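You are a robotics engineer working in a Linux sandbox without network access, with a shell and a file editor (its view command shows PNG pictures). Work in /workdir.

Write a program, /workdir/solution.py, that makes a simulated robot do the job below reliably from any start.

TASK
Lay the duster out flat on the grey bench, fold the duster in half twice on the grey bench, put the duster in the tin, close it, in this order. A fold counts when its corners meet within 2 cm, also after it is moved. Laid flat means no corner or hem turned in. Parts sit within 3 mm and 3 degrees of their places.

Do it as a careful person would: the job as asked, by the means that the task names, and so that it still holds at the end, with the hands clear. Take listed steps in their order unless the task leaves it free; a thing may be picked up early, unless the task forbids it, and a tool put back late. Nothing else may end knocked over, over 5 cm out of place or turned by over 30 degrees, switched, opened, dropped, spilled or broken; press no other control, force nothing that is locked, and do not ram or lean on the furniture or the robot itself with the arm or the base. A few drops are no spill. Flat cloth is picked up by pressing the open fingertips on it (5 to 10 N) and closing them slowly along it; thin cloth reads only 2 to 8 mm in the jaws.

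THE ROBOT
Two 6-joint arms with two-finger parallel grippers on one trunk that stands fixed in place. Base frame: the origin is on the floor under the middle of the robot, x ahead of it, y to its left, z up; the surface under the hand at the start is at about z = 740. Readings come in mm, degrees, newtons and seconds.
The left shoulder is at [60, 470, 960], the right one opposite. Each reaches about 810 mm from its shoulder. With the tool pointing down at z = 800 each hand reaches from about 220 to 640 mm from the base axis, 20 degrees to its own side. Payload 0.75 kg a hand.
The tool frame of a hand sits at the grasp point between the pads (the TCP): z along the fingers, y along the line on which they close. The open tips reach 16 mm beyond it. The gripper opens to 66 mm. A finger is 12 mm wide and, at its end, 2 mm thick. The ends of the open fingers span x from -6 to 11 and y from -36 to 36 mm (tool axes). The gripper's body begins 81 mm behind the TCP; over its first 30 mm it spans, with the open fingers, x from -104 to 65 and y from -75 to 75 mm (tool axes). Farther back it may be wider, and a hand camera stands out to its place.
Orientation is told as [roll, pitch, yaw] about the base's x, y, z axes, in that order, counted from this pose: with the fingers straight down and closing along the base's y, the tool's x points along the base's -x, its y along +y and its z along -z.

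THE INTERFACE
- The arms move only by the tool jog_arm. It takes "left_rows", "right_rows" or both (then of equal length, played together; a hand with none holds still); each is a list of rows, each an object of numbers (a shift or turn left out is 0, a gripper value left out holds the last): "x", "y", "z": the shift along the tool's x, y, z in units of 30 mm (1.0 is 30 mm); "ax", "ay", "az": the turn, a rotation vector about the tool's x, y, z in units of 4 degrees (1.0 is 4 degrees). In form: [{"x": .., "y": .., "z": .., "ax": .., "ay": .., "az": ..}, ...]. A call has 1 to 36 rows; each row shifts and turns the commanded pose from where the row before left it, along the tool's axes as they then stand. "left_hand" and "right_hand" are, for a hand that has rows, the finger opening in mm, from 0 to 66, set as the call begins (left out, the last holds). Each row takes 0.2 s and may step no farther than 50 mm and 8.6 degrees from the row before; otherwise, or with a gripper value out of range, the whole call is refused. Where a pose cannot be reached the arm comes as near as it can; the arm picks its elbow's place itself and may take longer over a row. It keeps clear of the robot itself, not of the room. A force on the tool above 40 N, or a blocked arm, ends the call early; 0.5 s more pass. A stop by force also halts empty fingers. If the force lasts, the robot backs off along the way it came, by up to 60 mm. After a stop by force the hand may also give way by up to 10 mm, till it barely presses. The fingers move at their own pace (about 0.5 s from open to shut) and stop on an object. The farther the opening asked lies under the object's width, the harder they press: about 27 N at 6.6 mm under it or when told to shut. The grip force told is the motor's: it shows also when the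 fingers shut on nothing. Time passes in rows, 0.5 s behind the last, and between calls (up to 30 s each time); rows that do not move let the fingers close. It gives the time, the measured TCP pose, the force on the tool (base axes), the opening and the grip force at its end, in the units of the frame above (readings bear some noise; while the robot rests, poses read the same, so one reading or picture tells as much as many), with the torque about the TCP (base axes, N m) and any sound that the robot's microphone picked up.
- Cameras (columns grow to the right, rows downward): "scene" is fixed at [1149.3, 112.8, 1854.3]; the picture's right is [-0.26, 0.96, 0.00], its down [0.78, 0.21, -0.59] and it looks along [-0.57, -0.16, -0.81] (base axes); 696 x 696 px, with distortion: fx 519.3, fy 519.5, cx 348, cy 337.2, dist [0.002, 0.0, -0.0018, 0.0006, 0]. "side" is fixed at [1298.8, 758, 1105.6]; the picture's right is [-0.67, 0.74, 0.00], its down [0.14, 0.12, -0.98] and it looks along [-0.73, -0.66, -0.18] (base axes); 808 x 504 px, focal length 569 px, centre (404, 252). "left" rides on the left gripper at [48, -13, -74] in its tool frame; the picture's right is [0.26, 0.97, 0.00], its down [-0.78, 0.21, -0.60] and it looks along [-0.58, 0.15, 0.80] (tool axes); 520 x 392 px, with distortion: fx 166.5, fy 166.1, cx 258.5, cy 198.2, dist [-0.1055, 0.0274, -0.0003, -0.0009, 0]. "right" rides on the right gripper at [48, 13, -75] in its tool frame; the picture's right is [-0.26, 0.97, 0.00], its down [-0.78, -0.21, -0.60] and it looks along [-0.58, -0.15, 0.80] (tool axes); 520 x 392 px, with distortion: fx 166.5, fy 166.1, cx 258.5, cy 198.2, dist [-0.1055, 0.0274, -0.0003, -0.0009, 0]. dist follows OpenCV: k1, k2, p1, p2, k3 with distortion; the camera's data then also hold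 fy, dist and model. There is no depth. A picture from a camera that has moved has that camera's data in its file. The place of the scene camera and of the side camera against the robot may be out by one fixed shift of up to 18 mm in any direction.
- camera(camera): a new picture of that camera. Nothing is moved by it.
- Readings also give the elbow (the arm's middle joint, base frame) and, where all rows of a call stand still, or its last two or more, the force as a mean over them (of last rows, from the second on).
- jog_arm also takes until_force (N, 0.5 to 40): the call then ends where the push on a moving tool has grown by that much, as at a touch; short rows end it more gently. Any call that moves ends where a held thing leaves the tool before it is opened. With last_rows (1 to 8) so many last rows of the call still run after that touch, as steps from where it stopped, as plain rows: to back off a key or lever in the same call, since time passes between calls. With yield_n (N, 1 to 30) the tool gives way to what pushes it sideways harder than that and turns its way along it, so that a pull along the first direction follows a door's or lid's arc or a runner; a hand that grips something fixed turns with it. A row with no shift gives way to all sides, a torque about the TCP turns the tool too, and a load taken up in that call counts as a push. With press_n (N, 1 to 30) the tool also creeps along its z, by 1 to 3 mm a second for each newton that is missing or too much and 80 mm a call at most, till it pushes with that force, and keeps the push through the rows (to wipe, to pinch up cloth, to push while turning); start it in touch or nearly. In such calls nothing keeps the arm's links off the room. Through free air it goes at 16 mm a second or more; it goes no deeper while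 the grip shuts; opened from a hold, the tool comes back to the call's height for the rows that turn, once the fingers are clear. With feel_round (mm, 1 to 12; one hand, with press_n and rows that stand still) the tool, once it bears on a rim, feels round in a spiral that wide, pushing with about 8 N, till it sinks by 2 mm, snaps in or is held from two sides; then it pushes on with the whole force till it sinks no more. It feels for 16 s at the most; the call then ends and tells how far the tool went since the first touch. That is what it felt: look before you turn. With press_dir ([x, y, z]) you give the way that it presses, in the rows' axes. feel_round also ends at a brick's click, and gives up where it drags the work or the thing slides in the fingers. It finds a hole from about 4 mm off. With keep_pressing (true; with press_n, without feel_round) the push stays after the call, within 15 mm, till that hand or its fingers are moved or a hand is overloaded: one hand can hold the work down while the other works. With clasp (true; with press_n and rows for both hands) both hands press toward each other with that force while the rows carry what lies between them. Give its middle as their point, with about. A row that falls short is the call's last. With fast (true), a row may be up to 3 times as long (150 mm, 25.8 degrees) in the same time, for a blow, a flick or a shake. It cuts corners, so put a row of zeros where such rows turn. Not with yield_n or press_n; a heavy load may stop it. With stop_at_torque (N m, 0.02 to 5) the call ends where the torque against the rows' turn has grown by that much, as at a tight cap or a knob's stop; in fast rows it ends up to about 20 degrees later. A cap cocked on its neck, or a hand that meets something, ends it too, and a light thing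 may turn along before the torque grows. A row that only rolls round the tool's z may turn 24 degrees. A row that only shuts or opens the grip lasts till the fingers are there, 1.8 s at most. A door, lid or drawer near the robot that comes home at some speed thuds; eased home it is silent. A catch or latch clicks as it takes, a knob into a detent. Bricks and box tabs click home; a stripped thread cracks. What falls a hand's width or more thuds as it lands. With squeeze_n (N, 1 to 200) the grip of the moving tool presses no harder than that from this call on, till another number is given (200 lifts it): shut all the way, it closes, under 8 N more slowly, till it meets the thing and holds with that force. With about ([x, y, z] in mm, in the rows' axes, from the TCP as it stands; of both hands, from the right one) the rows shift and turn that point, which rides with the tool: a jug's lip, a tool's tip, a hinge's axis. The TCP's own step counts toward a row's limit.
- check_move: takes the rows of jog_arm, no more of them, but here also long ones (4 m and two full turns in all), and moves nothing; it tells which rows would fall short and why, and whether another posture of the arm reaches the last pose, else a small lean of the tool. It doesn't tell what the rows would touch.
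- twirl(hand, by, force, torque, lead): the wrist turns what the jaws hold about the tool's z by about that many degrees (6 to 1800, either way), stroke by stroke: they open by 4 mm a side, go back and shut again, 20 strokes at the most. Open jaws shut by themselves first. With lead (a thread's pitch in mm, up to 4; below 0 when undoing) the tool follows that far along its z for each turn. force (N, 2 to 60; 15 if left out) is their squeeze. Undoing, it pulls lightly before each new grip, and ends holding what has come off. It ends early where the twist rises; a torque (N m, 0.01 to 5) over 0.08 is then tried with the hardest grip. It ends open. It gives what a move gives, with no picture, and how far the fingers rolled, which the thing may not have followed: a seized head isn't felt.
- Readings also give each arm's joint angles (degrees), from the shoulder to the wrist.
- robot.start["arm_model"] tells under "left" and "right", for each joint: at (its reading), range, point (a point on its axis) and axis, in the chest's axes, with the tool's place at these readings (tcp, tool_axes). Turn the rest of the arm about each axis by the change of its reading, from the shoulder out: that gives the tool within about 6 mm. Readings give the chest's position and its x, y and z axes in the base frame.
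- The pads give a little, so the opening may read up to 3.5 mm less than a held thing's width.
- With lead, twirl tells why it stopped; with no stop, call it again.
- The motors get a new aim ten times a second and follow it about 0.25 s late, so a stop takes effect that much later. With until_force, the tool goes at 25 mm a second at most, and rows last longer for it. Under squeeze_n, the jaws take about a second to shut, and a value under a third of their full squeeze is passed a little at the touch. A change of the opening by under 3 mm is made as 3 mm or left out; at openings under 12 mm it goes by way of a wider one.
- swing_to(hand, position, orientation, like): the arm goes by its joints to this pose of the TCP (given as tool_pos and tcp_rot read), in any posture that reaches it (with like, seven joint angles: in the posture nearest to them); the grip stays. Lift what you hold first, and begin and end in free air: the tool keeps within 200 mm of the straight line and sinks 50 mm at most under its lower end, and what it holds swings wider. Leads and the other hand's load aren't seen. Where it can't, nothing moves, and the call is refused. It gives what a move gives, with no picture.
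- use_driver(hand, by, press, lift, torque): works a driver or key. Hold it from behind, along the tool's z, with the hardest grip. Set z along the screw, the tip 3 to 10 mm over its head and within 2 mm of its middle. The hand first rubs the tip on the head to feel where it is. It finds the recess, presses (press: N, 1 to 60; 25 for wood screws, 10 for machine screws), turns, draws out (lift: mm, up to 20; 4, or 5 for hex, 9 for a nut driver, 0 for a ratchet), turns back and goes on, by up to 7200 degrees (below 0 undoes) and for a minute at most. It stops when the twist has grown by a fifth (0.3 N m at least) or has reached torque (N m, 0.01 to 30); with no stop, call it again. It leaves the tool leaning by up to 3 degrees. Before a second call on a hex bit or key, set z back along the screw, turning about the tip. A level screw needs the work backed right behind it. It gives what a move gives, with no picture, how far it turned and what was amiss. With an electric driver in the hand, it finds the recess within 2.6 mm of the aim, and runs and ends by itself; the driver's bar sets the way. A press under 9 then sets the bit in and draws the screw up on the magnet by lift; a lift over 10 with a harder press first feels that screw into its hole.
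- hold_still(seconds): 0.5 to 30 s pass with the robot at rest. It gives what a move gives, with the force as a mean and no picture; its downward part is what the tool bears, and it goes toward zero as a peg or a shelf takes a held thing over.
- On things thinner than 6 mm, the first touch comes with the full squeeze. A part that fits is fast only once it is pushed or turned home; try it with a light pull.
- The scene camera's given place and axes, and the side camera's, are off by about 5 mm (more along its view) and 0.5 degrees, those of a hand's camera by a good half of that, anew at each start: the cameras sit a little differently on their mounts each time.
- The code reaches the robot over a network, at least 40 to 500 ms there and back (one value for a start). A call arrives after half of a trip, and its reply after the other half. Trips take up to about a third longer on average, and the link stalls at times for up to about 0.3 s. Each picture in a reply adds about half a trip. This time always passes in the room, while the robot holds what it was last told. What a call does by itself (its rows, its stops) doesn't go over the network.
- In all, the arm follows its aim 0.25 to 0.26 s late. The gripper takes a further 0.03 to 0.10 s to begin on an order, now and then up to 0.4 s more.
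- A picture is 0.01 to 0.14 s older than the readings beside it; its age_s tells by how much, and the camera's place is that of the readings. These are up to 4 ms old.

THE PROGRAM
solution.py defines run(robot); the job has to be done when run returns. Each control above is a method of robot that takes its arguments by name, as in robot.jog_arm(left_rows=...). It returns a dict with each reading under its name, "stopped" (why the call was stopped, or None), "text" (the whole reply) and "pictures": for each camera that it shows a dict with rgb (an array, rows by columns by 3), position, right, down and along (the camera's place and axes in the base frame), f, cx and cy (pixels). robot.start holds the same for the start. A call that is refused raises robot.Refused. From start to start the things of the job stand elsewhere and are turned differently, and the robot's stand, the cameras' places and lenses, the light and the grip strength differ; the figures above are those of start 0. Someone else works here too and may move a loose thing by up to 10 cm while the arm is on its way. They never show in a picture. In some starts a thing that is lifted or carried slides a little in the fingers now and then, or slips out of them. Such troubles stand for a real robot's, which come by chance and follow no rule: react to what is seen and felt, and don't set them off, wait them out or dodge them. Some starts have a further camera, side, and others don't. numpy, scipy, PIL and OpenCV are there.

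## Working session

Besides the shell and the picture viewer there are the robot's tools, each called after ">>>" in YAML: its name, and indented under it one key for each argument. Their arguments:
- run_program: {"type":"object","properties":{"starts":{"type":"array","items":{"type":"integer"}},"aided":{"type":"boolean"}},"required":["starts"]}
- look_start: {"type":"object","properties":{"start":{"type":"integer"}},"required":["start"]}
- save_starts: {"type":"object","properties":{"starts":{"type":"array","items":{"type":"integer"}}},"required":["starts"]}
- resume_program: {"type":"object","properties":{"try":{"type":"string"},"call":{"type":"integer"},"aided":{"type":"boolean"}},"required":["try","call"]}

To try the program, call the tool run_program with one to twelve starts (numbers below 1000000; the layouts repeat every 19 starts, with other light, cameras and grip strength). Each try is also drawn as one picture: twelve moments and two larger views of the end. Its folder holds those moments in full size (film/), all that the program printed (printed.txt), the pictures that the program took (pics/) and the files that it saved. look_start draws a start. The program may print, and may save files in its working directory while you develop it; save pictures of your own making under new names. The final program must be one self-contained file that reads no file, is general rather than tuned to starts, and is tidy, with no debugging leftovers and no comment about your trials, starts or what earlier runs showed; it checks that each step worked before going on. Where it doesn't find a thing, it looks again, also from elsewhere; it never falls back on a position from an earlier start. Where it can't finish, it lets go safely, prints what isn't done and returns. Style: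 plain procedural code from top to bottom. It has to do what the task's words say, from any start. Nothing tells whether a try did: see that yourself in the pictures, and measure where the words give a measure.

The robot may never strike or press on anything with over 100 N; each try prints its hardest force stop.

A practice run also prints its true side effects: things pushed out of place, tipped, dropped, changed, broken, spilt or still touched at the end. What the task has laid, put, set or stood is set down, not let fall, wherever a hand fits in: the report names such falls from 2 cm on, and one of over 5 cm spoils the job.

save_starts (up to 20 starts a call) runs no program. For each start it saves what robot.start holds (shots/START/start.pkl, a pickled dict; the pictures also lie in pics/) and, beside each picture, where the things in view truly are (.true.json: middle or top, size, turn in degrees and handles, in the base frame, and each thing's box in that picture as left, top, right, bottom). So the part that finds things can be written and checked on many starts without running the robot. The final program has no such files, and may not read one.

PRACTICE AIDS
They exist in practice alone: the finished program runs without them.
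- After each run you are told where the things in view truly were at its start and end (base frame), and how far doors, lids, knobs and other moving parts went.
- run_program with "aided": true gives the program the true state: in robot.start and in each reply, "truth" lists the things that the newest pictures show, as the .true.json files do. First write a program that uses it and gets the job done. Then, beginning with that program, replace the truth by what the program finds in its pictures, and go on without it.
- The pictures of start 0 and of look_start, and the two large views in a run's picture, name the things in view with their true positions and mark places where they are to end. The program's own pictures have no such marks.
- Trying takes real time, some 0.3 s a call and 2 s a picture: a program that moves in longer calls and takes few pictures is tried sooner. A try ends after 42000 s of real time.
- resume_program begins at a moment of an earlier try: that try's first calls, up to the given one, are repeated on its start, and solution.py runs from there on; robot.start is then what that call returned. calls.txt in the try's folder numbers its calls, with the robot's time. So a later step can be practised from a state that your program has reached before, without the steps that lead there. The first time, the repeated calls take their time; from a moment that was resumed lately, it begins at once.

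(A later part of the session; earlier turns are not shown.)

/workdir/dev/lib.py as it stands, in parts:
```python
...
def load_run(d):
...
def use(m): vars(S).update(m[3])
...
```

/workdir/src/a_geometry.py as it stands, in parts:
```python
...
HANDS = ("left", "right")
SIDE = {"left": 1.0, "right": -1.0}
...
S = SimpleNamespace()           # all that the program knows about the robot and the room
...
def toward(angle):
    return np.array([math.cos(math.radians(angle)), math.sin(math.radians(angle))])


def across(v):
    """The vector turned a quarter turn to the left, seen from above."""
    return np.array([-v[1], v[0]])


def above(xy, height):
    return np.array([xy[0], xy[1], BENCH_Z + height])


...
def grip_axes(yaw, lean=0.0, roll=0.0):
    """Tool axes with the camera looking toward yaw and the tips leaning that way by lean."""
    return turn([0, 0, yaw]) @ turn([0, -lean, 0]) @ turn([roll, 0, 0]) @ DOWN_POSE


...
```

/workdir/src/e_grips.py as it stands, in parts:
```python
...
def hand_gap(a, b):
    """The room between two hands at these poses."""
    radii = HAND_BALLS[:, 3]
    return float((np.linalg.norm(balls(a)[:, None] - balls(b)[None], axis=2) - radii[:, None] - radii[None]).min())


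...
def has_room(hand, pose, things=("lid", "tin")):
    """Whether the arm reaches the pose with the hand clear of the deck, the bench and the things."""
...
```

```bash
cd /workdir; cat src/e_grips.py src/g_fold.py dev/e8.py dev/e5.py
```

```text
# ---------------------------------------------------------------- room for the hands, and pinching cloth

HAND_BALLS = np.array([(0, 0, -50, 36), (0, 45, -112, 36), (0, -45, -112, 36), (-76, 0, -125, 36), (-36, 0, -115, 32),
                       (40, 0, -95, 26), (0, 0, -165, 45), (0, 0, -215, 45)], float)   # tool axes from the tips, radius
DECK_X, DECK_Z = 186.0, 836.0           # the front and the top of the robot's own deck
SPAN = 56.0                             # the opening at which cloth is pinched
HOLDS = 1.2                             # the least opening that tells of cloth in the jaws


def balls(pose):
    return pose[0] + HAND_BALLS[:, :3] @ pose[1].T


def hand_gap(a, b):
    """The room between two hands at these poses."""
    radii = HAND_BALLS[:, 3]
    return float((np.linalg.norm(balls(a)[:, None] - balls(b)[None], axis=2) - radii[:, None] - radii[None]).min())


def outside_square(thing, half, points):
    """How far points lie outside a square, seen from above."""
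    offsets = np.asarray(points, float)[..., :2] - thing[:2]
    over = np.abs(np.stack([offsets @ toward(thing[2]), offsets @ toward(thing[2] + 90)], -1)) - half
    return np.linalg.norm(np.maximum(over, 0), axis=-1)


def has_room(hand, pose, things=("lid", "tin")):
    """Whether the arm reaches the pose with the hand clear of the deck, the bench and the things."""
    centres, radii = balls(pose), HAND_BALLS[:, 3]
    room = [np.hypot(np.maximum(centres[:, 0] - DECK_X, 0), np.maximum(centres[:, 2] - DECK_Z, 0)) - radii,
            (centres[:, 2] - BENCH_Z - 10 - radii)[1:]]
    tips = pose[0] + np.outer([-33.0, 0.0, 33.0], pose[1][:, 1])
    centres, radii = np.vstack([centres, tips]), np.r_[radii, 6.0, 6.0, 6.0]
    for name, half, top in (("tin", TIN_HALF, TIN_HEIGHT), ("lid", LID_HALF, LID_TOP), ("lid", 15.0, 35.0)):
        if name in things:
            over = np.maximum(centres[:, 2] - BENCH_Z - top, 0)
            room.append(np.hypot(outside_square(S.things[name], half, centres), over) - radii - 6)
    return min(map(min, room)) > 0 and joints_for(hand, pose, 6.0) is not None


def yaw_for(hand, yaw):
    """The same yaw, counted so that the wrist can turn between any two of them."""
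    return wrap(yaw + 45 * SIDE[hand]) - 45 * SIDE[hand]


def pinch_choices(hand, xy, closing):
    """The ways in which a hand can pinch at xy, its fingers closing along that heading: (cost, yaw, lean)."""
    choices = []
    for yaw in (yaw_for(hand, closing + 90), yaw_for(hand, closing - 90)):
        for lean in (0.0, 12.0, -12.0, 24.0, -24.0, 34.0):
            pose = above(xy, 0.0), grip_axes(yaw, lean)
            if has_room(hand, pose) and has_room(hand, shifted(pose, 110 * UP)):
                choices.append((abs(lean) / 40 + abs(yaw + 45 * SIDE[hand]) / 200, yaw, lean))
    return choices


def pressing(hands, force):
    """The options that make hands press straight down."""
    way = unit(np.mean([aim_of(hand)[1].T @ -UP for hand in hands], 0))
    return dict(press_n=force, press_dir=[float(v) for v in way])


def touch_down(poses, force, grips=None):
    """Sets the fingertips on the cloth at these poses and presses."""
    low = {hand: shifted(pose, 9 * UP) for hand, pose in poses.items()}
    move({hand: [shifted(pose, 40 * UP), low[hand]] for hand, pose in poses.items()}, 20.0, grips)
    settle(low, 2.0, 2)
    move({hand: shifted(pose, 2 * UP) for hand, pose in poses.items()}, 3.0, touching=True)
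    still(poses, 6, **pressing(poses, force))


def level(hands, force):
    """Rolls the pressing hands till both fingertips bear alike, as the torque tells."""
    for _ in range(4):
        axes = {hand: unit(np.cross(aim_of(hand)[1][:, 1], UP)) for hand in hands}
        uneven = {hand: S.arm[hand].moment @ axes[hand] for hand in hands}
        note("level", *[f"{m:.2f}" for m in uneven.values()], quiet=True)
        goals = {hand: [turned(aim_of(hand), axes[hand] * np.clip(2.4 * moment, -0.9, 0.9))] * 2
                 for hand, moment in uneven.items() if abs(moment) > 0.13}
        if not goals:
            break
        move(goals, touching=True, **pressing(goals, force))


def holds(hand):
    return HOLDS < S.arm[hand].gap < 15


def pinch(poses, force=8.0, tries=2):
    """Presses the open fingertips on the cloth and closes them along it. Tells whether all hands hold some."""
    empty = dict(poses)
    for _ in range(tries):
        touch_down(empty, force, {hand: SPAN for hand in empty})
        level(empty, force)
        still(empty, 2, {hand: 7.0 for hand in empty}, **pressing(empty, force))
        move({hand: [shifted(aim_of(hand), 0.3 * UP), shifted(aim_of(hand), 0.6 * UP), shifted(pose, 16 * UP)]
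              for hand, pose in empty.items()}, 6.0, {hand: 0.0 for hand in empty})
        note("pinch", [(hand[0], S.arm[hand].gap, S.reply[hand + "_grip_force"]) for hand in empty])
        empty = {hand: pose for hand, pose in poses.items() if not holds(hand)}
        if not empty:
            return True
    return False


def let_go(hands):
    """Opens the fingers and draws them up off the cloth."""
    still(hands, 2, {hand: OPEN for hand in hands})
    move({hand: [raised(hand, 45.0), raised(hand, 100.0)] for hand in hands}, 20.0)


def see_corner(view, corner):
    """The corner as a hand's own camera shows it, or None where it is not there."""
    outline, seen = footprint([view], corner.place - 130, corner.place + 130)
    if outline is None:
        return None
    near = [other for other in find_corners(outline, seen) if norm(other.place - corner.place) < 25]
    if near:
        return min(near, key=lambda other: norm(other.place - corner.place) - 3 * other.merit).place
    nearest = outline[np.linalg.norm(outline - corner.place, axis=1).argmin()]
    return nearest if norm(nearest - corner.place) < 35 else None


def hanging_pose(hand, place, yaw, middle):
    """A pose near that yaw for holding cloth at the place, with all of the hand on its own side of y = middle."""
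    inward = math.copysign(1.0, -SIDE[hand] * toward(yaw)[1])
    ways = [(lean + abs(swing) + 1.5 * abs(roll), swing, lean, roll)
            for lean in (10.0, 20.0, 30.0, 40.0) for swing in (0.0, 18.0, -18.0, 36.0, -36.0) for roll in (0.0, 15.0)]
    for _, swing, lean, roll in sorted(ways):
        pose = place, turn([0, -roll, 0]) @ grip_axes(yaw + swing, inward * lean)
        if (SIDE[hand] * (balls(pose)[:, 1] - middle) - HAND_BALLS[:, 3]).min() > 3 and has_room(hand, pose, ()):
            return pose
    return None


def hanging_poses(x, y, apart, height, yaws):
    """Poses for both hands, so far apart along y, or None."""
    poses = {hand: hanging_pose(hand, above((x, y + SIDE[hand] * apart / 2), height), yaws[hand], y) for hand in HANDS}
    return None if any(pose is None for pose in poses.values()) else poses


def stretch(most):
    """Draws the hands apart till the cloth between them is just taut. Gives how far apart they are."""
    pulls = []
    while all(map(holds, HANDS)) and aim_of("left")[0][1] - aim_of("right")[0][1] < most:
        goals = {hand: shifted(aim_of(hand), [0.0, SIDE[hand] * 4.0, 0.0]) for hand in HANDS}
        if move(goals, 2.0, touching=True):
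            break
        pulls.append((S.arm["right"].force[1] - S.arm["left"].force[1]) / 2)
        if pulls[-1] > (min(pulls[:-1]) + 2.5 if pulls[:-1] else 8.5):
            break
    apart = pose_of("left")[0][1] - pose_of("right")[0][1] - 6.0
    note("taut", np.array(pulls[-5:]), apart)
    return apart


def scoop(poses, inward, span, force=9.0):
    """Grips all layers at an edge: the inner fingertip pins them while the outer one sweeps the edge up against it.
    The poses straddle the edge. Tells whether all hands hold cloth."""
    touch_down(poses, force, {hand: span for hand in poses})
    level(poses, force)
    gaps = np.linspace(span, 0.0, 5)
    for before, gap in zip(gaps, gaps[1:]):
        step = np.r_[inward * (before - max(gap, 3.0)) / 2, 0.0]
        move({hand: shifted(aim_of(hand), step) for hand in poses}, 30.0, {hand: gap for hand in poses},
             touching=True, **pressing(poses, force))
    S.floor = {hand: pose_of(hand)[0][2] for hand in poses}
    move({hand: shifted(pose, np.r_[inward * (span / 2 + 3), 28.0]) for hand, pose in poses.items()}, 5.0, {hand: 0.0 for hand in poses})
    note("scooped", [(hand[0], S.arm[hand].gap, S.reply[hand + "_grip_force"], S.floor[hand]) for hand in poses])
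    return all(map(holds, poses))


# ---------------------------------------------------------------- folding

def fold_path(pose, middle, way, goal):
    """A hand's poses from the pinch on the fold line, whose middle is at (x, y, heading of the lay), to the goal."""
    path = []
    for share, advance, height in ((0.0, 0.0, 50.0), (0.3, -20.0, 95.0), (1.0, -135.0, 112.0), (1.0, -105.0, 100.0), (1.0, -20.0, 30.0),
                                   (1.0, 0.0, 8.0)):
        place = middle + share * (goal - middle)
        place[:2] += advance * toward(place[2])
        path.append(shifted(carried(pose, middle, place), height * UP))
    return path
def corners(tag):
    C = true_corners(); D = np.linalg.norm(C[:, None, :2] - C[None, :, :2], axis=2)
    say(tag, C.astype(int).ravel(), 'near', np.sort(D, 1)[:, 1].round(), 'max', D.max().round(), 'top', S.robot.truth['duster']['top_z'])
def box_of(outline):
    c, size, a = rect_of(outline); return fit_box(outline, np.r_[c, a, size])
def fold1(goal):
    box = box_of(see()); c, a = box[:2], box[2]; mid = np.r_[c, a + 180]; say(box)
    poses = fold({h: c + SIDE[h] * toward(a + 90) * 106 for h in HANDS}, a, goal, mid)
    move({h: shifted(poses[h], 110 * UP) for h in HANDS}, 40.0, {h: OPEN for h in HANDS})
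    for h in HANDS:
        b = see_box(h, np.r_[box[:3], DUSTER, DUSTER], (1e4 * 0 + .01, 300)); say(h, b)
        poses[h] = above(b[:2] + SIDE[h] * toward(b[2] + 90) * 106, 0), poses[h][1]
    pinch(poses, 9.0); mark('pinched')
    paths = {h: fold_path(poses[h], mid, 0, goal) for h in HANDS}
    move({h: p[:3] for h, p in paths.items()}, 14.0); glance('side', 'scene'); corners('hang')
    move({h: p[3:] for h, p in paths.items()}, 14.0); glance('side', 'left'); corners('down')
    let_go(HANDS)
def body(robot):
    resumed(robot); fold1(np.array([290., 40., 180.])); say(box_of(see('F1'))); corners('F1'); glance('side')
INSET = 18.0
def see(tag='SEE'):
    outline, seen = see_duster(); mark('see'); c, size, a = rect_of(outline); C = true_corners()
    say(tag, str(S.robot.truth['duster']['lies_open']), size, 'sides', np.linalg.norm(C - np.roll(C, 1, 0), axis=1).round(), 'diag', np.linalg.norm(C[:2] - C[2:], axis=1).round(), 'top', S.robot.truth['duster']['top_z'])
    return outline
def fold(points, closing, goal, mid):
    best = None
    opts = {h: sorted(pinch_choices(h, p, closing)) for h, p in points.items()}
    for h in opts:
        good = []
        for cost, yaw, lean in opts[h]:
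            pose = above(points[h], 0), grip_axes(yaw, lean)
            if all(has_room(h, p) for p in fold_path(pose, mid, 0, goal)): good.append((cost, pose))
        opts[h] = good
    if len(opts) == 2:
        c, a, b = min(((ca + cb, a, b) for ca, a in opts['left'] for cb, b in opts['right'] if hand_gap(a, b) > 16), key=lambda t: t[0]); return dict(left=a, right=b)
    return {h: o[0][1] for h, o in opts.items()}
def do_fold(poses, mid, goal):
    hands = list(poses)
    if not pinch(poses, 9.0): let_go(hands); return False
    paths = {h: fold_path(poses[h], mid, 0, goal) for h in hands}
    move({h: p[:1] for h, p in paths.items()}, 12.0); glance('side', hands[0]); say('up50', true_corners().ravel())
    move({h: p[1:3] for h, p in paths.items()}, 14.0); glance('side', 'scene'); say('hang', true_corners().ravel())
    move({h: p[3:] for h, p in paths.items()}, 14.0); glance('side', hands[0]); say('down', true_corners().ravel())
    let_go(hands); return True
def folds():
    sq = square_through(tips_of(see())); a = wrap(sq[2], 90); c = sq[:2]
    mid = np.r_[c, a + 180]; goal = np.array([300., 0., 180.])
    poses = fold({h: c + SIDE[h] * toward(a + 90) * 106 for h in HANDS}, a, goal, mid)
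    move({h: shifted(poses[h], 110 * UP) for h in HANDS}, 40.0, {h: OPEN for h in HANDS})
    for h in HANDS:
        o = footprint([look(h)], c - 200, c + 200)[0]; d = square_through(tips_of(o))[:2] - c; say(h, d); poses[h] = shifted(poses[h], np.r_[np.clip(d, -10, 10), 0])
    if not do_fold(poses, mid, goal): return
    c, size, a = rect_of(see('F1')); say(true_corners().ravel()); h = 'left'
    mid = np.r_[c, a + 90]; goal = np.array([c[0], 90., 90.])
    poses = fold({h: c}, a + 90, goal, mid)
    move({h: shifted(poses[h], 130 * UP)}, 40.0, {h: OPEN}); d = rect_of(footprint([look(h)], c - 200, c + 200)[0])[0] - c; say(h, d); poses[h] = shifted(poses[h], np.r_[np.clip(d, -10, 10), 0])
    do_fold(poses, mid, goal); see('F2'); say(true_corners().ravel())
def body(robot):
    name = resumed(robot)
    if 'start17' in name: return folds()
    for i in range(3): smooth(see())
    see()
def run(robot): dev_run(robot, body)
```

```bash
cd /workdir; cat src/d_cloth.py src/f_flatten.py dev/hooks.py dev/resume.py dev/strip.py dev/build.sh
```

```text
# ---------------------------------------------------------------- seeing the duster

def footprint(views, low, high, step=1.0):
    """The duster's outline on the bench: what some view shows as cloth and none as bare bench.
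    Gives points 1 mm apart, anticlockwise, and for each whether bare bench was seen beside it."""
    cloth, bare = False, False
    for view in views:
        plan = plan_view(view, low, high, 1.5, step)
        purple = cv2.morphologyEx(is_purple(plan).astype(np.uint8), cv2.MORPH_CLOSE, np.ones((7, 7))) > 0
        robot = cv2.dilate((is_dark(plan) & ~purple).astype(np.uint8), np.ones((5, 5))) > 0
        cloth, bare = cloth | purple, bare | ~(purple | robot) & (plan.min(-1) > 0.3)
    mask = cv2.morphologyEx((cloth & ~bare).astype(np.uint8), cv2.MORPH_OPEN, np.ones((2, 2)))
    contours = cv2.findContours(mask, cv2.RETR_EXTERNAL, cv2.CHAIN_APPROX_NONE)[0]
    if not contours or max(map(cv2.contourArea, contours)) * step**2 < 400:
        return None, None
    pixels = max(contours, key=cv2.contourArea)[:, 0, ::-1]
    seen = cv2.dilate(bare.astype(np.uint8), np.ones((5, 5)))[pixels[:, 0], pixels[:, 1]]
    points = gaussian_filter1d(low + step * (pixels - 0.5), 1.0, axis=0, mode="wrap")
    run = np.r_[0, np.cumsum(np.linalg.norm(np.diff(points, axis=0), axis=1))]
    even = np.arange(0, run[-1], 1.0)
    return np.c_[np.interp(even, run, points[:, 0]), np.interp(even, run, points[:, 1])], np.interp(even, run, seen) > 0.5


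def line_through(points):
    """Middle, direction (first to last) and scatter of a row of points."""
    middle = points.mean(0)
    direction = np.linalg.svd(points - middle, full_matrices=False)[2][0]
    direction = direction * np.sign(direction @ (points[-1] - points[0]))
    return middle, direction, float(np.std((points - middle) @ across(direction)))


def find_corners(outline, seen):
    """The outline's pointed places, each with its two hems and how much it looks like a corner lying flat."""
    count, corners = len(outline), []
    back, ahead = unit(np.roll(outline, 14, 0) - outline), unit(np.roll(outline, -14, 0) - outline)
    bend = wrap(np.degrees(np.arctan2(ahead[:, 1], ahead[:, 0]) - np.arctan2(-back[:, 1], -back[:, 0])))
    for i in np.flatnonzero(bend > 35):
        if bend[i] < bend[np.arange(i - 12, i + 13) % count].max() or not seen[np.arange(i - 12, i + 13) % count].all():
            continue
        lines, runs = [], []
        for way in (1, -1):
            points = outline[(i + way * np.arange(5, 200)) % count]
            run = 14
            while run < 190 and line_through(points[:run + 6])[2] < 0.45 + 0.004 * run:
                run += 6
            lines.append(line_through(points[:min(run, 50)]))
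            runs.append(run + 5)
        (p, u, _), (q, v, _) = lines
        angle = wrap(heading(v) - heading(u))
        if not 30 < angle < 140:
            continue
        place = p + u * ((q - p) @ across(v)) / (u @ across(v))
        blunt = float(np.linalg.norm(outline - place, axis=1).min())
        merit = -abs(angle - 90) / 10 - max(0.0, blunt - 2.5) / 2 + min(min(runs), 60) / 30 + min(max(runs), 120) / 120
        corners.append(SimpleNamespace(place=place if blunt < 5 else outline[i], inward=unit(u + v), angle=angle,
                                       runs=runs, index=i, merit=merit))
    return sorted(corners, key=lambda corner: -corner.merit)


def tips_of(outline):
    """The four points of the outline that span the largest quadrilateral, anticlockwise."""
    hull = cv2.convexHull(outline.astype(np.float32))[:, 0].astype(float)
    hull = hull[np.argsort([heading(point - hull.mean(0)) for point in hull])]
    best = 0.0, None
    for i, first in enumerate(hull):
        for j in range(i + 2, len(hull)):
            sides = (hull - first) @ across(hull[j] - first)
            if np.ptp(sides) > best[0]:
                best = np.ptp(sides), [i, sides.argmin(), j, sides.argmax()]
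    return hull[best[1]]


def square_through(tips):
    """(x, y, yaw) of the square that fits four points best; its corners are in the points' order."""
    middle = tips.mean(0)
    spokes = sum(complex(*(tip - middle)) * (-1j) ** k for k, tip in enumerate(tips))
    return np.r_[middle, math.degrees(np.angle(spokes)) - 45.0]


def fit_box(points, box, firmness=(0.01, 0.01)):
    """Fits a rectangle (x, y, yaw, length along yaw, width) to outline points, keeping its sizes as firmly as told."""
    first, box = np.array(box, float), np.array(box, float)
    stiff = np.r_[0.01, 0.01, 0.01, firmness]
    for reach in (30.0, 20.0, 12.0, 8.0, 5.0):
        normal, pull = np.diag(stiff), stiff * (first - box)
        for k in range(4):
            out = toward(box[2] + 90 * k)
            depth, along = (points - box[:2]) @ out - box[3 + k % 2] / 2, (points - box[:2]) @ across(out)
            near = (abs(depth) < reach) & (abs(along) < box[4 - k % 2] / 2 - 8)
            rows = np.tile(np.r_[out, 0.0, 0.5 * (k % 2 == 0), 0.5 * (k % 2)], (near.sum(), 1))
            rows[:, 2] = -np.radians(along[near])
            weights = 1 / (1 + (3 * depth[near] / reach) ** 2)
            normal += rows.T @ (rows * weights[:, None])
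            pull += rows.T @ (weights * depth[near])
        box += np.linalg.solve(normal, pull)
    return box


def see_box(camera, box, firmness=(0.01, 0.01)):
    """The duster's rectangle as a camera now shows it, or None."""
    reach = max(box[3:]) * 0.75 + 30
    outline, seen = footprint([look(camera)], box[:2] - reach, box[:2] + reach)
    return None if outline is None or seen.sum() < 100 else fit_box(outline[seen], box, firmness)


# ---------------------------------------------------------------- laying the duster flat

def see_duster():
    """Parks the hands and gives the duster's outline and where bare bench shows beside it."""
    park()
    S.scene = look("scene")
    return footprint([S.scene], *bench_limits())


def work_middle():
    """The middle of the place where the duster is spread: within both hands' reach, between the tin and the lid."""
    right = square_corners(S.things["tin"], TIN_HALF)[:, 1].max()
    left = square_corners(S.things["lid"], LID_HALF)[:, 1].min()
    spare = max(0.0, (left - right - DUSTER) / 2 - 50)
    return np.array([420.0, np.clip(0.0, (left + right) / 2 - spare, (left + right) / 2 + spare)])


def hold_choices(hand, corner, way, body):
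    """Ways to pinch a corner whose hem runs to the other hand (way 1: anticlockwise), such that the hand
    can then turn the cloth's body toward the heading body."""
    side_hem, choices = heading(corner.inward) + way * min(corner.angle, 100.0) / 2, []
    swing = wrap(body - side_hem)
    for skew in (0.0, 22.0, 45.0):
        closing = side_hem - way * skew
        reach = toward(side_hem) * INSET + toward(side_hem - 90 * way) * (13.0 + skew / 7) + toward(closing) * SPAN / 2
        for cost, yaw, lean in pinch_choices(hand, corner.place + reach, closing):
            if -165 < SIDE[hand] * (yaw + swing) < 100:
                axes = grip_axes(yaw, lean)
                choices.append(SimpleNamespace(cost=cost + skew / 50 + abs(swing) / 150, corner=corner,
                                               yaw=yaw + swing, pose=(above(corner.place + reach, 0.0), axes)))
    return sorted(choices, key=lambda choice: choice.cost)


def choose_pair(outline, seen):
    """The two corners most likely to share a hem that both hands can pinch: (body's heading, a hold for each hand)."""
    corners, pairs, known = find_corners(outline, seen)[:6], [], {}
    for first in corners:
        for second in corners:
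            apart, hem = norm(second.place - first.place), (second.index - first.index) % len(outline)
            if 90 < apart < DUSTER + 14 and hem < len(outline) / 2:
                cost = max(0.0, hem - DUSTER - 25) / 50 - first.merit - second.merit - apart / hem * apart / DUSTER
                for hands, body in ((HANDS, 0.0), (HANDS[::-1], 180.0)):
                    slant = abs(wrap(heading(across(second.place - first.place)) - body))
                    pairs += [(cost + slant / 90, body, hands, (first, second))] * (slant < 115)
    best = np.inf, None
    for cost, body, hands, ends in sorted(pairs, key=lambda pair: pair[0]):
        if cost + 0.5 > best[0]:
            break
        keys = [(hand, corner.index, body) for hand, corner in zip(hands, ends)]
        for key, corner, way in zip(keys, ends, (1, -1)):
            if key not in known:
                known[key] = hold_choices(key[0], corner, way, body)
        for a in known[keys[0]]:
            for b in known[keys[1]]:
                if cost + a.cost + b.cost < best[0] and min(
                        hand_gap(shifted(a.pose, rise * UP), b.pose) for rise in (-25, 0, 25)) > 16:
                    best = cost + a.cost + b.cost, (body, dict(zip(hands, (a, b))))
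    return best[1]


def pinch_corners(grips):
    """Looks at the corners from just above and pinches them."""
    move({hand: shifted(grip.pose, 110 * UP) for hand, grip in grips.items()}, 40.0, {hand: OPEN for hand in grips})
    poses = {}
    for hand, grip in grips.items():
        place = see_corner(look(hand), grip.corner)
        if place is None:
            return False
        poses[hand] = shifted(grip.pose, np.r_[place - grip.corner.place, 0.0])
        if joints_for(hand, poses[hand], 1.0) is None:
            return False
    return pinch(poses)


def lay_path(start, way, y, apart, yaws, points):
    """For each hand the poses at the points (advance along x, height), or None."""
    path = [hanging_poses(start + way * advance, y, apart, height, yaws) for advance, height in points]
    return None if None in path else {hand: [poses[hand] for poses in path] for hand in HANDS}


def spread(body, grips):
    """With a corner in each hand: lifts the duster, draws its hem taut and lays it down, trailing behind the hands."""
    way, y, yaws = -toward(body)[0], work_middle()[1], {hand: grips[hand].yaw for hand in HANDS}
    apart = norm((pose_of("left")[0] - pose_of("right")[0])[:2])
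    near = max(bench_limits()[0][0] + 15, 235.0)
    start = near + (0.0 if way > 0 else 335.0)
    hang = hanging_poses(np.clip(start, 300.0, 440.0), y, apart, 250.0, yaws)
    if hang is None:
        note("no hang", yaws, apart)
        return False
    move({hand: [raised(hand, 90.0), hang[hand]] for hand in HANDS}, 24.0)
    apart = stretch(300.0)
    for short in (0.0, 20.0, 40.0, 60.0, 80.0):
        first = short if way < 0 else 0.0
        last = 235.0 - (short if way > 0 else 0.0)
        path = lay_path(start, way, y, apart, yaws, ((first, 250.0), (first + 10, 200.0), (last - 30, 50.0), (last, 30.0), (last - 18, 4.0)))
        if path is not None:
            break
    if path is None or not all(map(holds, HANDS)):
        note("no path", yaws, apart)
        return False
    move({hand: path[hand][:-1] for hand in HANDS}, 16.0)
    glance("left")
    move({hand: path[hand][-1] for hand in HANDS}, 8.0, touching=True)
    move({hand: [turned(aim_of(hand), [0.0, way * 7.0, 0.0])] * 4 for hand in HANDS}, touching=True, **pressing(HANDS, 5.0))
    glance("left")
    still(HANDS, 3, {hand: SPAN for hand in HANDS}, **pressing(HANDS, 5.0))
    glance("left")
    move({hand: within_reach(hand, shifted(aim_of(hand), [way * 75.0, SIDE[hand] * 8.0, 0.0])) for hand in HANDS}, 10.0,
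         touching=True, **pressing(HANDS, 5.0))
    glance("left")
    move({hand: raised(hand, 60.0) for hand in HANDS}, 15.0)
    return True


def touch_pose(hand, places):
    """Tool axes with which the shut fingertips reach all these places on the bench."""
    out = heading(np.mean(places, 0) - S.arm[hand].points[1][:2])
    for lean in (0.0, 12.0, -12.0, 24.0, -24.0, 34.0):
        for yaw in (out, out + 40 * SIDE[hand], out - 40 * SIDE[hand]):
            axes = grip_axes(yaw, lean)
            if all(has_room(hand, (above(place, rise), axes)) for place in places for rise in (0.0, 60.0)):
                return axes
    return None


def pull_apart(tips, goals):
    """Presses a fingertip inside each of two opposite corners and slides the corners to their goals."""
    order = np.argsort(-tips[:, 1])
    poses, shifts = {}, {}
    for hand, i in zip(HANDS, order):
        place, shifts[hand] = tips[i] + 20.0 * unit(tips[1 - i] - tips[i]), np.r_[goals[i] - tips[i], 0.0]
        axes = touch_pose(hand, [place, place + shifts[hand][:2]])
        if axes is None:
            return False
        poses[hand] = above(place, 0.0), axes
    move({hand: shifted(pose, 60 * UP) for hand, pose in poses.items()}, 40.0, {hand: 0.0 for hand in HANDS})
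    touch_down(poses, 4.0)
    glance(*HANDS)
    move({hand: shifted(aim_of(hand), shifts[hand]) for hand in HANDS}, 6.0, touching=True, **pressing(HANDS, 4.0))
    glance("left")
    move({hand: raised(hand, 60.0) for hand in HANDS}, 15.0)
    return True


def smooth(outline):
    """Draws the duster's corners out to those of a square, one diagonal after the other."""
    tips = tips_of(outline)
    square = square_through(tips)
    square[0] = max(square[0], 365.0)
    goals = square_corners(square, DUSTER / 2)
    first = int(norm(tips[1] - tips[3]) < norm(tips[0] - tips[2]))
    note("smooth", norm(tips[0] - tips[2]), norm(tips[1] - tips[3]), (goals - tips)[first::2].ravel())
    return pull_apart(tips[first::2], goals[first::2])


# ================================================================ development hooks
import pickle, copy, traceback, base64, zlib, time as _time
np.set_printoptions(precision=1, suppress=True, linewidth=250)
LOG = []
class Spy:
    def __init__(self, robot):
        self.robot, self.start, self.Refused = robot, robot.start, robot.Refused
        self.n = CALL0
        self.truth = {t['name']: t for t in robot.start.get('truth') or []}
    def __getattr__(self, name):
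        def call(**kw):
            r = getattr(self.robot, name)(**kw); self.n += 1
            self.truth.update({t['name']: t for t in r.get('truth') or []})
            e = {k: v for k, v in r.items() if k not in ('pictures',)}
            e['pictures'] = {c: {k: v for k, v in p.items() if k != 'rgb'} for c, p in (r.get('pictures') or {}).items()}
            LOG.append(('call', self.n, name, kw, e))
            return r
        return call
CALL0 = 0
def state():
    return copy.deepcopy({k: v for k, v in vars(S).items() if k not in ('robot', 'reply', 'views', 'scene')})
def mark(tag):
    LOG.append(('mark', S.robot.n, tag, state(), copy.deepcopy(S.robot.truth)))
def say(*a):
    print(f'[{S.robot.n} {S.reply["time"]:.0f}s]', *[f'{x:.1f}' if isinstance(x, float) else x for x in a])
def true_corners():
    return np.array(S.robot.truth['duster']['own_corners'])
def dev_run(robot, body):
    t0 = _time.time(); spy = Spy(robot)
    try:
        body(spy)
    except Exception:
        print(traceback.format_exc()[-900:])
    finally:
        try: mark('end')
        except Exception: pass
        pickle.dump(LOG, open('log.pkl', 'wb')); print('wall', round(_time.time() - t0))
def restore(robot, blob):
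    vars(S).update(pickle.loads(zlib.decompress(base64.b64decode(blob)))); S.robot = robot; S.reply = robot.start
def gauge():
    T = S.robot.truth; d = lambda n, k: np.r_[S.things[n][:2] - T[k]['centre'][:2], wrap(S.things[n][2] - T[k]['yaw'], 90)]
    return d('lid', 'blue lid'), d('tin', 'tin')
def note(*a, quiet=False):
    LOG.append(('note', S.robot.n, a))
    if not quiet: say(*a)
def glance(*cams):
    for c in cams:
        try: S.robot.camera(camera=c)
        except S.robot.Refused: pass
def layout(robot):
    T = {t['name']: t for t in robot.start['truth']}
    return int(np.linalg.norm(np.array(TINS) - T['tin']['centre'][:2], axis=1).argmin())
TINS = [[499, -421], [355, -218], [409, -307], [430, -221], [465, -358], [511, -316], [470, -388], [400, -286], [366, -282], [374, -369], [398, -328], [408, -233], [406, -460], [281, -322], [475, -399], [433, -280], [391, -371], [430, -285], [519, -394]]
def lid_on_tin():
    T = S.robot.truth; l, t = T['blue lid'], T['tin']
    return np.r_[np.array(l['centre']) - t['centre'], wrap(l['yaw'] - t['yaw'], 90), l['tilt']]
def rect_of(outline):
    (cx, cy), (w, h), a = cv2.minAreaRect(outline.astype(np.float32)); 
    while abs(a) > 45: a, w, h = a - math.copysign(90, a), h, w
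    return np.array([cx, cy]), np.array([w, h]), a
# usage: resume.py run:call ... > dev/blobs.py
exec(open('/workdir/dev/lib.py').read())
import base64, zlib
print('BLOBS = [')
for a in sys.argv[1:]:
    run, n = a.split(':'); n = int(n); log = load_run(run)
    m = [e for e in log if e[0] == 'mark' and e[1] == n][-1]; t = [e for e in log if e[0] == 'call' and e[1] <= n and 'time' in e[4]][-1][4]['time']
    key = m[4]['duster']['own_corners'] if m[4] and 'duster' in m[4] else None
    print(f' ({key}, {t}, {n}, {a!r}, {base64.b64encode(zlib.compress(pickle.dumps(m[3]))).decode()!r}),')
print(']')
print('''def resumed(robot):
    D = robot.truth.get('duster')
    key, t, n, name, blob = min(BLOBS, key=lambda b: norm(np.array(b[0]) - D['own_corners'])) if D and len(BLOBS) > 1 else BLOBS[0]
    restore(robot, blob); robot.n = n; S.reply = {'time': t}; print('resumed', name); mark('cal'); return name''')
# usage: strip.py cols run first last  -> all pictures taken, cropped round the duster
exec(open('/workdir/dev/lib.py').read())
cols=int(sys.argv[1]); L=[]; W=1400//cols
for spec in sys.argv[2:]:
    run,a,b=spec.split(':')[:3]; only=spec.split(':')[3:]; log=load_run(run); use([e for e in log if e[0]=='mark'][0])
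    for e in log:
        if e[0]=='call' and e[2]=='camera' and int(a)<=e[1]<=int(b) and (not only or e[3]['camera'] in only):
            c,p=pic(e); rgb=p['rgb']; m=is_purple(cv2.blur(rgb,(3,3)).astype(np.float32)/180); m=cv2.morphologyEx(m.astype(np.uint8),cv2.MORPH_OPEN,np.ones((3,3)))
            n,lab,stt,cen=cv2.connectedComponentsWithStats(m)
            if c in HANDS or n<2: crop=rgb[40:,30:-30]
            else:
                k=1+stt[1:,4].argmax(); x,y=stt[k,0]+stt[k,2]//2,stt[k,1]+stt[k,3]//2; r=int(max(55,stt[k,2]*0.62,stt[k,3]*0.8)); crop=rgb[max(0,y-r*3//4):y+r*3//4,max(0,x-r):x+r]
            L.append(label(cv2.resize(crop,(W,W*3//4),interpolation=cv2.INTER_CUBIC),f'{run[-7:]} {e[1]} {c}'))
sheet(L,cols)
#!/bin/bash
cd /workdir; cat src/*.py dev/hooks.py "$@" > solution.py; python3 -m py_compile solution.py && rm -rf __pycache__ && echo BUILD OK
```

>>> resume_program:
  try: "016_start13"
  call: 175
  aided: true

```text
start 13: the program ran to its end; ended at 284 s after 26 calls; force stops 0; side effects: lens cloth is still touched; picture: runs/024_start13/film.png
truly, at the start (base frame, mm): duster middle [273.0, -1.0, 755.0], its own corners [[196.0, 92.0, 754.0], [280.0, 30.0, 741.0], [334.0, -120.0, 741.0], [377.0, 8.0, 741.0]], 39% lying open; grey bench top [480.0, 10.0, 740.0], turned -90.0 degrees; box top [281.0, -322.0, 744.0], turned -177.0 degrees; tin middle [281.0, -322.0, 762.0], turned -177.0 degrees; blue lid middle [282.0, 264.0, 757.0], turned -85.0 degrees
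truly, at the end (base frame, mm): duster middle [413.0, 31.0, 821.0], its own corners [[441.0, 78.0, 741.0], [357.0, 22.0, 772.0], [354.0, 9.0, 771.0], [425.0, 11.0, 741.0]], 15% lying open; grey bench top [480.0, 10.0, 740.0], turned -90.0 degrees; box top [281.0, -322.0, 744.0], turned -177.0 degrees; tin middle [281.0, -322.0, 762.0], turned -177.0 degrees; blue lid middle [277.0, 424.0, 757.0], turned -85.0 degrees
resumed 016_start13:175
[180 260s] F1 0.52 [ 95.2 241.2] sides [247.  10. 246.  11.] diag [246. 246.] top 761.0
[180 260s] F1 [353 153 741 343 152 741 359 -93 741 370 -93 741] pairs [ 10.  11. 247. 246.] max 247.0 top 761.0
[182 263s] [386.9  23.9   2.3  92.5 242.2]
[190 275s] pinch [('l', 1.6, 23.2)]
[192 275s] got [359 151 741 350 133 742 361 -80 741 378 -95 741] pairs [ 20.  23. 247. 213.] max 247.0 top 768.0
[195 281s] 110 [389 117 741 343  67 741 348 -10 741 403 -44 741] pairs [ 68.  65. 162.  77.] max 162.0 top 861.0
[198 282s] 130 [426  91 741 354  25 758 353   8 758 416 -10 741] pairs [ 99.  68. 101.  17.] max 112.0 top 894.0
[201 284s] 150 [441  78 741 356  23 772 355   9 771 425  11 741] pairs [106.  76.  69.  14.] max 114.0 top 908.0
wall 253
```

```bash
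cd /workdir; python3 dev/strip.py 4 024_start13:176:201
```

```text
(no output)
```

View /workdir/pics/m.png

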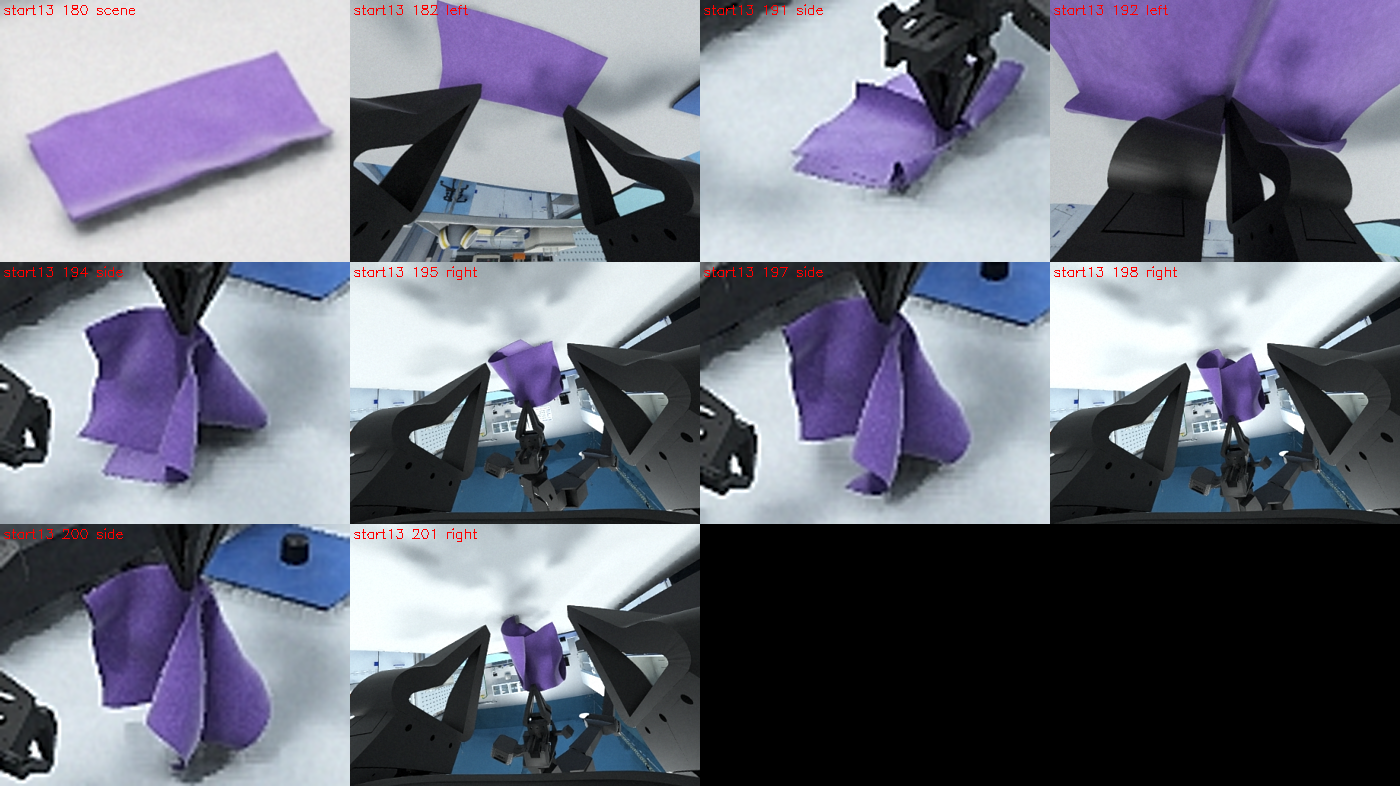

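```bash
cd /workdir; cat dev/t18.py; cat dev/lib.py; grep -n "def carried" -A8 src/*.py; grep -n "def bench_limits" -A8 src/*.py
```

```text
exec(open('/workdir/dev/lib.py').read())
log=load_run('021_start13'); use([e for e in log if e[0]=='mark'][0])
S.things['tin']=np.array([430,-240,20.]); S.things['lid']=np.array([400,430,0.])
LE=(0,12,-12,20,-20,28,-28,36,-36)
def ok(h,pts,yaw): return [l for l in LE if all(has_room(h,(above(p[:2],p[2]),grip_axes(yaw,l))) for p in pts)]
for beta in (0,15,30):
  for c in ((360,0),(375,0),(360,25),(375,25)):
    c=np.array(c,float); u=toward(beta); v=across(u); out=f'b{beta} c{c}'
    for lay in (1,-1):
        r=[]
        for h in HANDS:
            e=c+SIDE[h]*106*u+lay*61*v
            pts=[np.r_[e-lay*135*v,112],np.r_[e,8]]
            L=ok(h,pts,beta)+ok(h,pts,beta-180*SIDE[h]); r.append(min(L,key=abs) if L else None)
        out+=f' lay{lay}:{r}'
    r=[]
    for h in HANDS:
        e=c+SIDE[h]*48*v; pts=[np.r_[e-108*u,0],np.r_[e-108*u,90],np.r_[e,70],np.r_[e+145*u,9]]
        r.append(ok(h,pts,beta+90*SIDE[h]))
    print(out,'| f2',r)
import glob, pickle, json, sys, time
from PIL import Image
for f in sorted(glob.glob('/workdir/src/*.py')): exec(compile(open(f).read(), f, 'exec'))
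np.set_printoptions(precision=1, suppress=True, linewidth=200)
def load_start(st):
    s = pickle.load(open(f'/workdir/shots/{st}/start.pkl', 'rb'))
    S.arm = {h: load_arm(h, s) for h in HANDS}; S.scene_error = np.zeros(6)
    T = {t['name']: t for t in json.load(open(f'/workdir/shots/{st}/pics/000_scene.true.json'))['things']}
    return s, {'bench': np.r_[T['grey bench']['top'][:2], 0.], 'lid': np.r_[T['blue lid']['centre'][:2], T['blue lid']['yaw']], 'tin': np.r_[T['tin']['centre'][:2], T['tin']['yaw']]}
def diff(a, b): return None if a is None else np.r_[a[:2]-b[:2], wrap(a[2]-b[2], 90)]
def u8(im): return (np.clip(im*190, 0, 255)).astype(np.uint8)
def sheet(L, cols, name='m'):
    h = max(i.shape[0] for i in L); w = max(i.shape[1] for i in L); out = np.zeros((h*math.ceil(len(L)/cols), w*cols, 3), np.uint8)
    for k, i in enumerate(L): out[k//cols*h:k//cols*h+i.shape[0], k%cols*w:k%cols*w+i.shape[1]] = i
    Image.fromarray(out).save(f'/workdir/pics/{name}.png')
def load_run(d):
    d = f'/workdir/runs/{d}'; log = pickle.load(open(d + '/log.pkl', 'rb'))
    files = sorted(f for f in glob.glob(d + '/pics/*.png') if not f.split('/')[-1].startswith('000_'))
    k = len(files) - sum(len(e[4]['pictures']) for e in log if e[0] == 'call')
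    for e in log:
        if e[0] == 'call':
            for c, p in e[4]['pictures'].items():
                p['file'] = files[k] if k < len(files) else None; k += 1
    return log
def pic(e):
    c, p = next(iter(e[4]['pictures'].items())); return c, dict(p, rgb=np.array(Image.open(p['file']).convert('RGB')))
def view_of(e): return make_view(*pic(e))
def use(m): vars(S).update(m[3])
def label(im, t, y=14):
    im = np.ascontiguousarray(im); cv2.putText(im, t, (3, y), 0, 0.45, (255, 0, 0), 1); return im
def P(x,h):
    ax=Rotation.from_euler("xyz",x[4][h+"_tcp_rot"],degrees=True).as_matrix()@DOWN_POSE
    return pose_at(h,inverse(S.arm[h],np.array(x[4][h+'_tool_pos']),ax))
def trace(run,a,b,hands=HANDS):
    log=load_run(run); use([e for e in log if e[0]=='mark'][0])
    for e in log:
        if e[0]=='call' and a<=e[1]<=b:
            if e[2]=='camera':
                d=[t for t in e[4].get('truth') or [] if t['name']=='duster']
                print(e[1],'cam',e[3]['camera'],np.array(d[0]['own_corners']).astype(int).tolist() if d else '')
            else:
                print(e[1],f"{e[4]['time']:.0f}s",*[f"{h[0]} {P(e,h)[0]-[0,0,740]} yaw{heading(-P(e,h)[1][:,0]):.0f} z{P(e,h)[1][:2,2]*57} F{e[4][h+'_wrist_force'][2]:.0f} g{e[4][h+'_finger_gap']}" for h in hands], e[4]['stopped'] or '', [l for l in e[4]['text'].split('\n') if ':' not in l or 'row' in l] or '')
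src/h_lid.py:9:def carried(pose, start, end):
src/h_lid.py-10-    """The hand's pose when the thing that it holds has gone from one (x, y, yaw) to another."""
src/h_lid.py-11-    spin = turn([0.0, 0.0, end[2] - start[2]])
src/h_lid.py-12-    return spin @ (pose[0] - np.r_[start[:2], 0.0]) + np.r_[end[:2], 0.0], spin @ pose[1]
src/h_lid.py-13-
src/h_lid.py-14-
src/h_lid.py-15-def locate(name, lift=0.0):
src/h_lid.py-16-    """Finds the lid or the tin anew with the scene camera."""
src/h_lid.py-17-    view = look("scene")
src/b_things.py:9:def bench_limits(margin=0.0):
src/b_things.py-10-    reach = np.array(BENCH_HALF) - margin
src/b_things.py-11-    return S.things["bench"][:2] - reach, S.things["bench"][:2] + reach
src/b_things.py-12-
src/b_things.py-13-
src/b_things.py-14-def find_bench(view):
src/b_things.py-15-    """The bench's (x, y, yaw): the place where grey lies inside its outline and none outside."""
src/b_things.py-16-    step, low = 4.0, np.array([0.0, -900.0])
src/b_things.py-17-    plan = plan_view(view, low, (1100.0, 900.0), 0.0, step)
```

```bash
cd /workdir; python3 dev/strip.py 4 016_start13:160:186
```

```text
(no output)
```

View /workdir/pics/m.png

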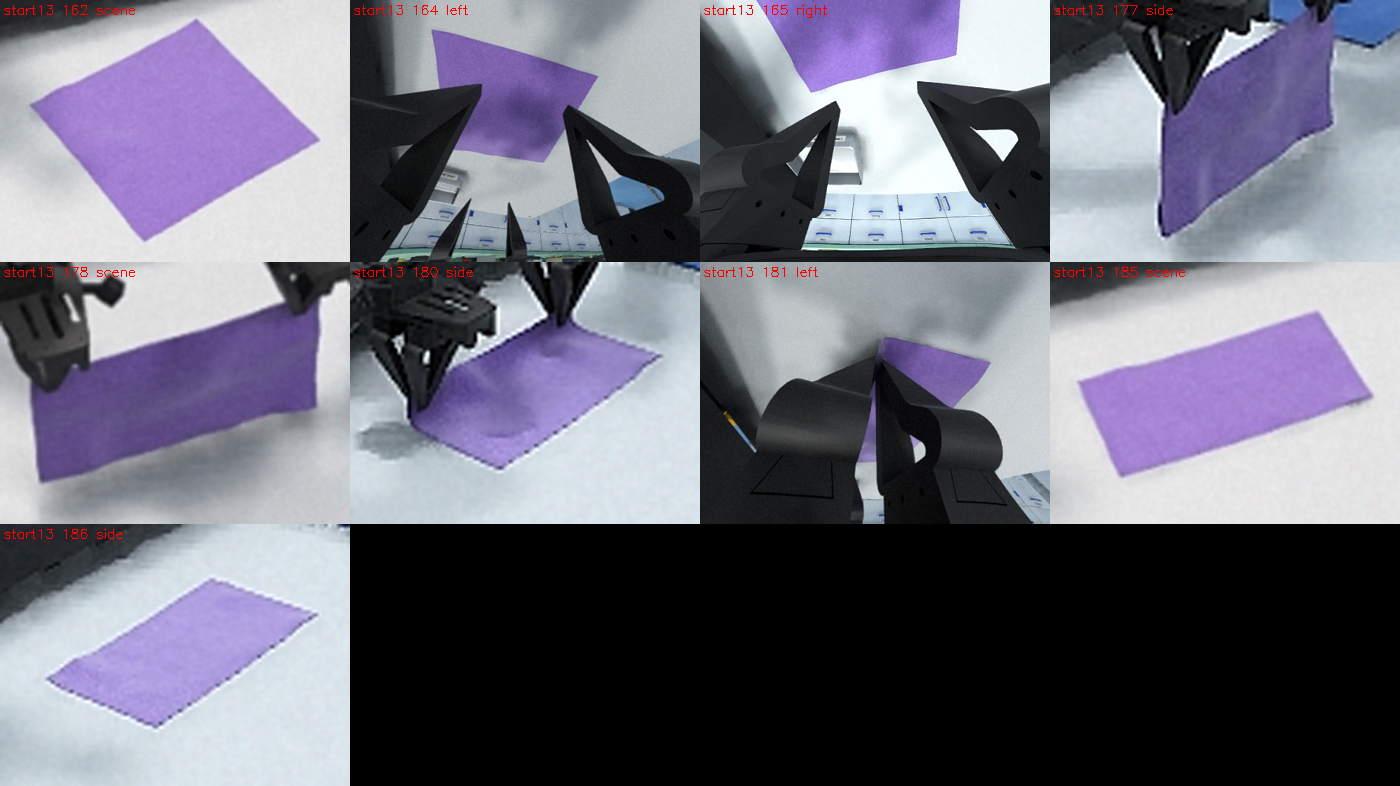

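```bash
cd /workdir; cat > dev/t19.py <<'E'
exec(open('/workdir/dev/lib.py').read())
log=load_run('021_start13'); use([e for e in log if e[0]=='mark'][0])
for h in HANDS: S.arm[h].offset*=0
# beta: heading from the right hand to the left hand. for each hand/heading/lean: map of feasible places
xs=np.arange(230,560,15.); ys=np.arange(-150,260,15.)
from functools import lru_cache
@lru_cache(None)
def ok(h,x,y,yaw,lean): return all(has_room(h,(above((x,y),z),grip_axes(yaw,lean)),()) for z in (0,112))
for beta in (0,20,40,60,90,120,140,160,180):
    u=toward(beta); v=across(u); res=[]
    for fl in (0,1):
      for fr in (0,1):
        yl=beta+180*fl; yr=beta+180+180*fr
        for ll,lr in ((0,20),(10,10),(20,0),(-10,30),(30,-10),(15,15),(10,30),(30,10),(20,20),(20,35),(35,20),(0,35),(35,0),(32,32),(10,40),(40,10)):
            Ll=ll*(1 if fl else -1); Lr=lr*(1 if fr else -1)
            g=hand_gap((above(56*u,0),grip_axes(yl,Ll)),(above(-56*u,0),grip_axes(yr,Lr)))
            if not 10<g<32: continue
            good=[]
            for x in np.arange(290,460,20):
                for y in np.arange(-40,161,40):
                    c=np.array([x,y])
                    if all(ok(h,*(np.round((c+SIDE[h]*56*u+s*v)/5)*5),yaw,L) for s in (-70,70) for h,yaw,L in (('left',yl,Ll),('right',yr,Lr))): good.append((x,y))
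            if good: res.append((len(good),'in' if fl else 'out',ll,'in' if fr else 'out',lr,round(g),np.min(good,0).tolist(),np.max(good,0).tolist()))
    print(beta); [print('   ',r) for r in sorted(res,reverse=True)[:3]]
E
time python3 dev/t19.py
```

```text
0
20
40
60
    (9, 'out', 20, 'in', 20, 26, [370, 40], [430, 120])
    (8, 'in', 35, 'in', 20, 21, [370, 40], [430, 120])
    (6, 'out', 30, 'in', 10, 17, [370, 40], [410, 120])
90
    (22, 'in', 20, 'in', 35, 21, [350, -40], [450, 120])
    (19, 'in', 10, 'out', 30, 17, [350, -40], [430, 120])
    (18, 'in', 35, 'in', 20, 21, [350, -40], [450, 80])
120
    (2, 'in', 20, 'out', 20, 26, [370, -40], [390, -40])
    (2, 'in', 10, 'out', 30, 17, [370, -40], [390, -40])
    (1, 'in', 20, 'in', 35, 21, [370, -40], [370, -40])
140
160
180
real	0m9.228s
user	0m9.347s
sys	0m0.072s
```

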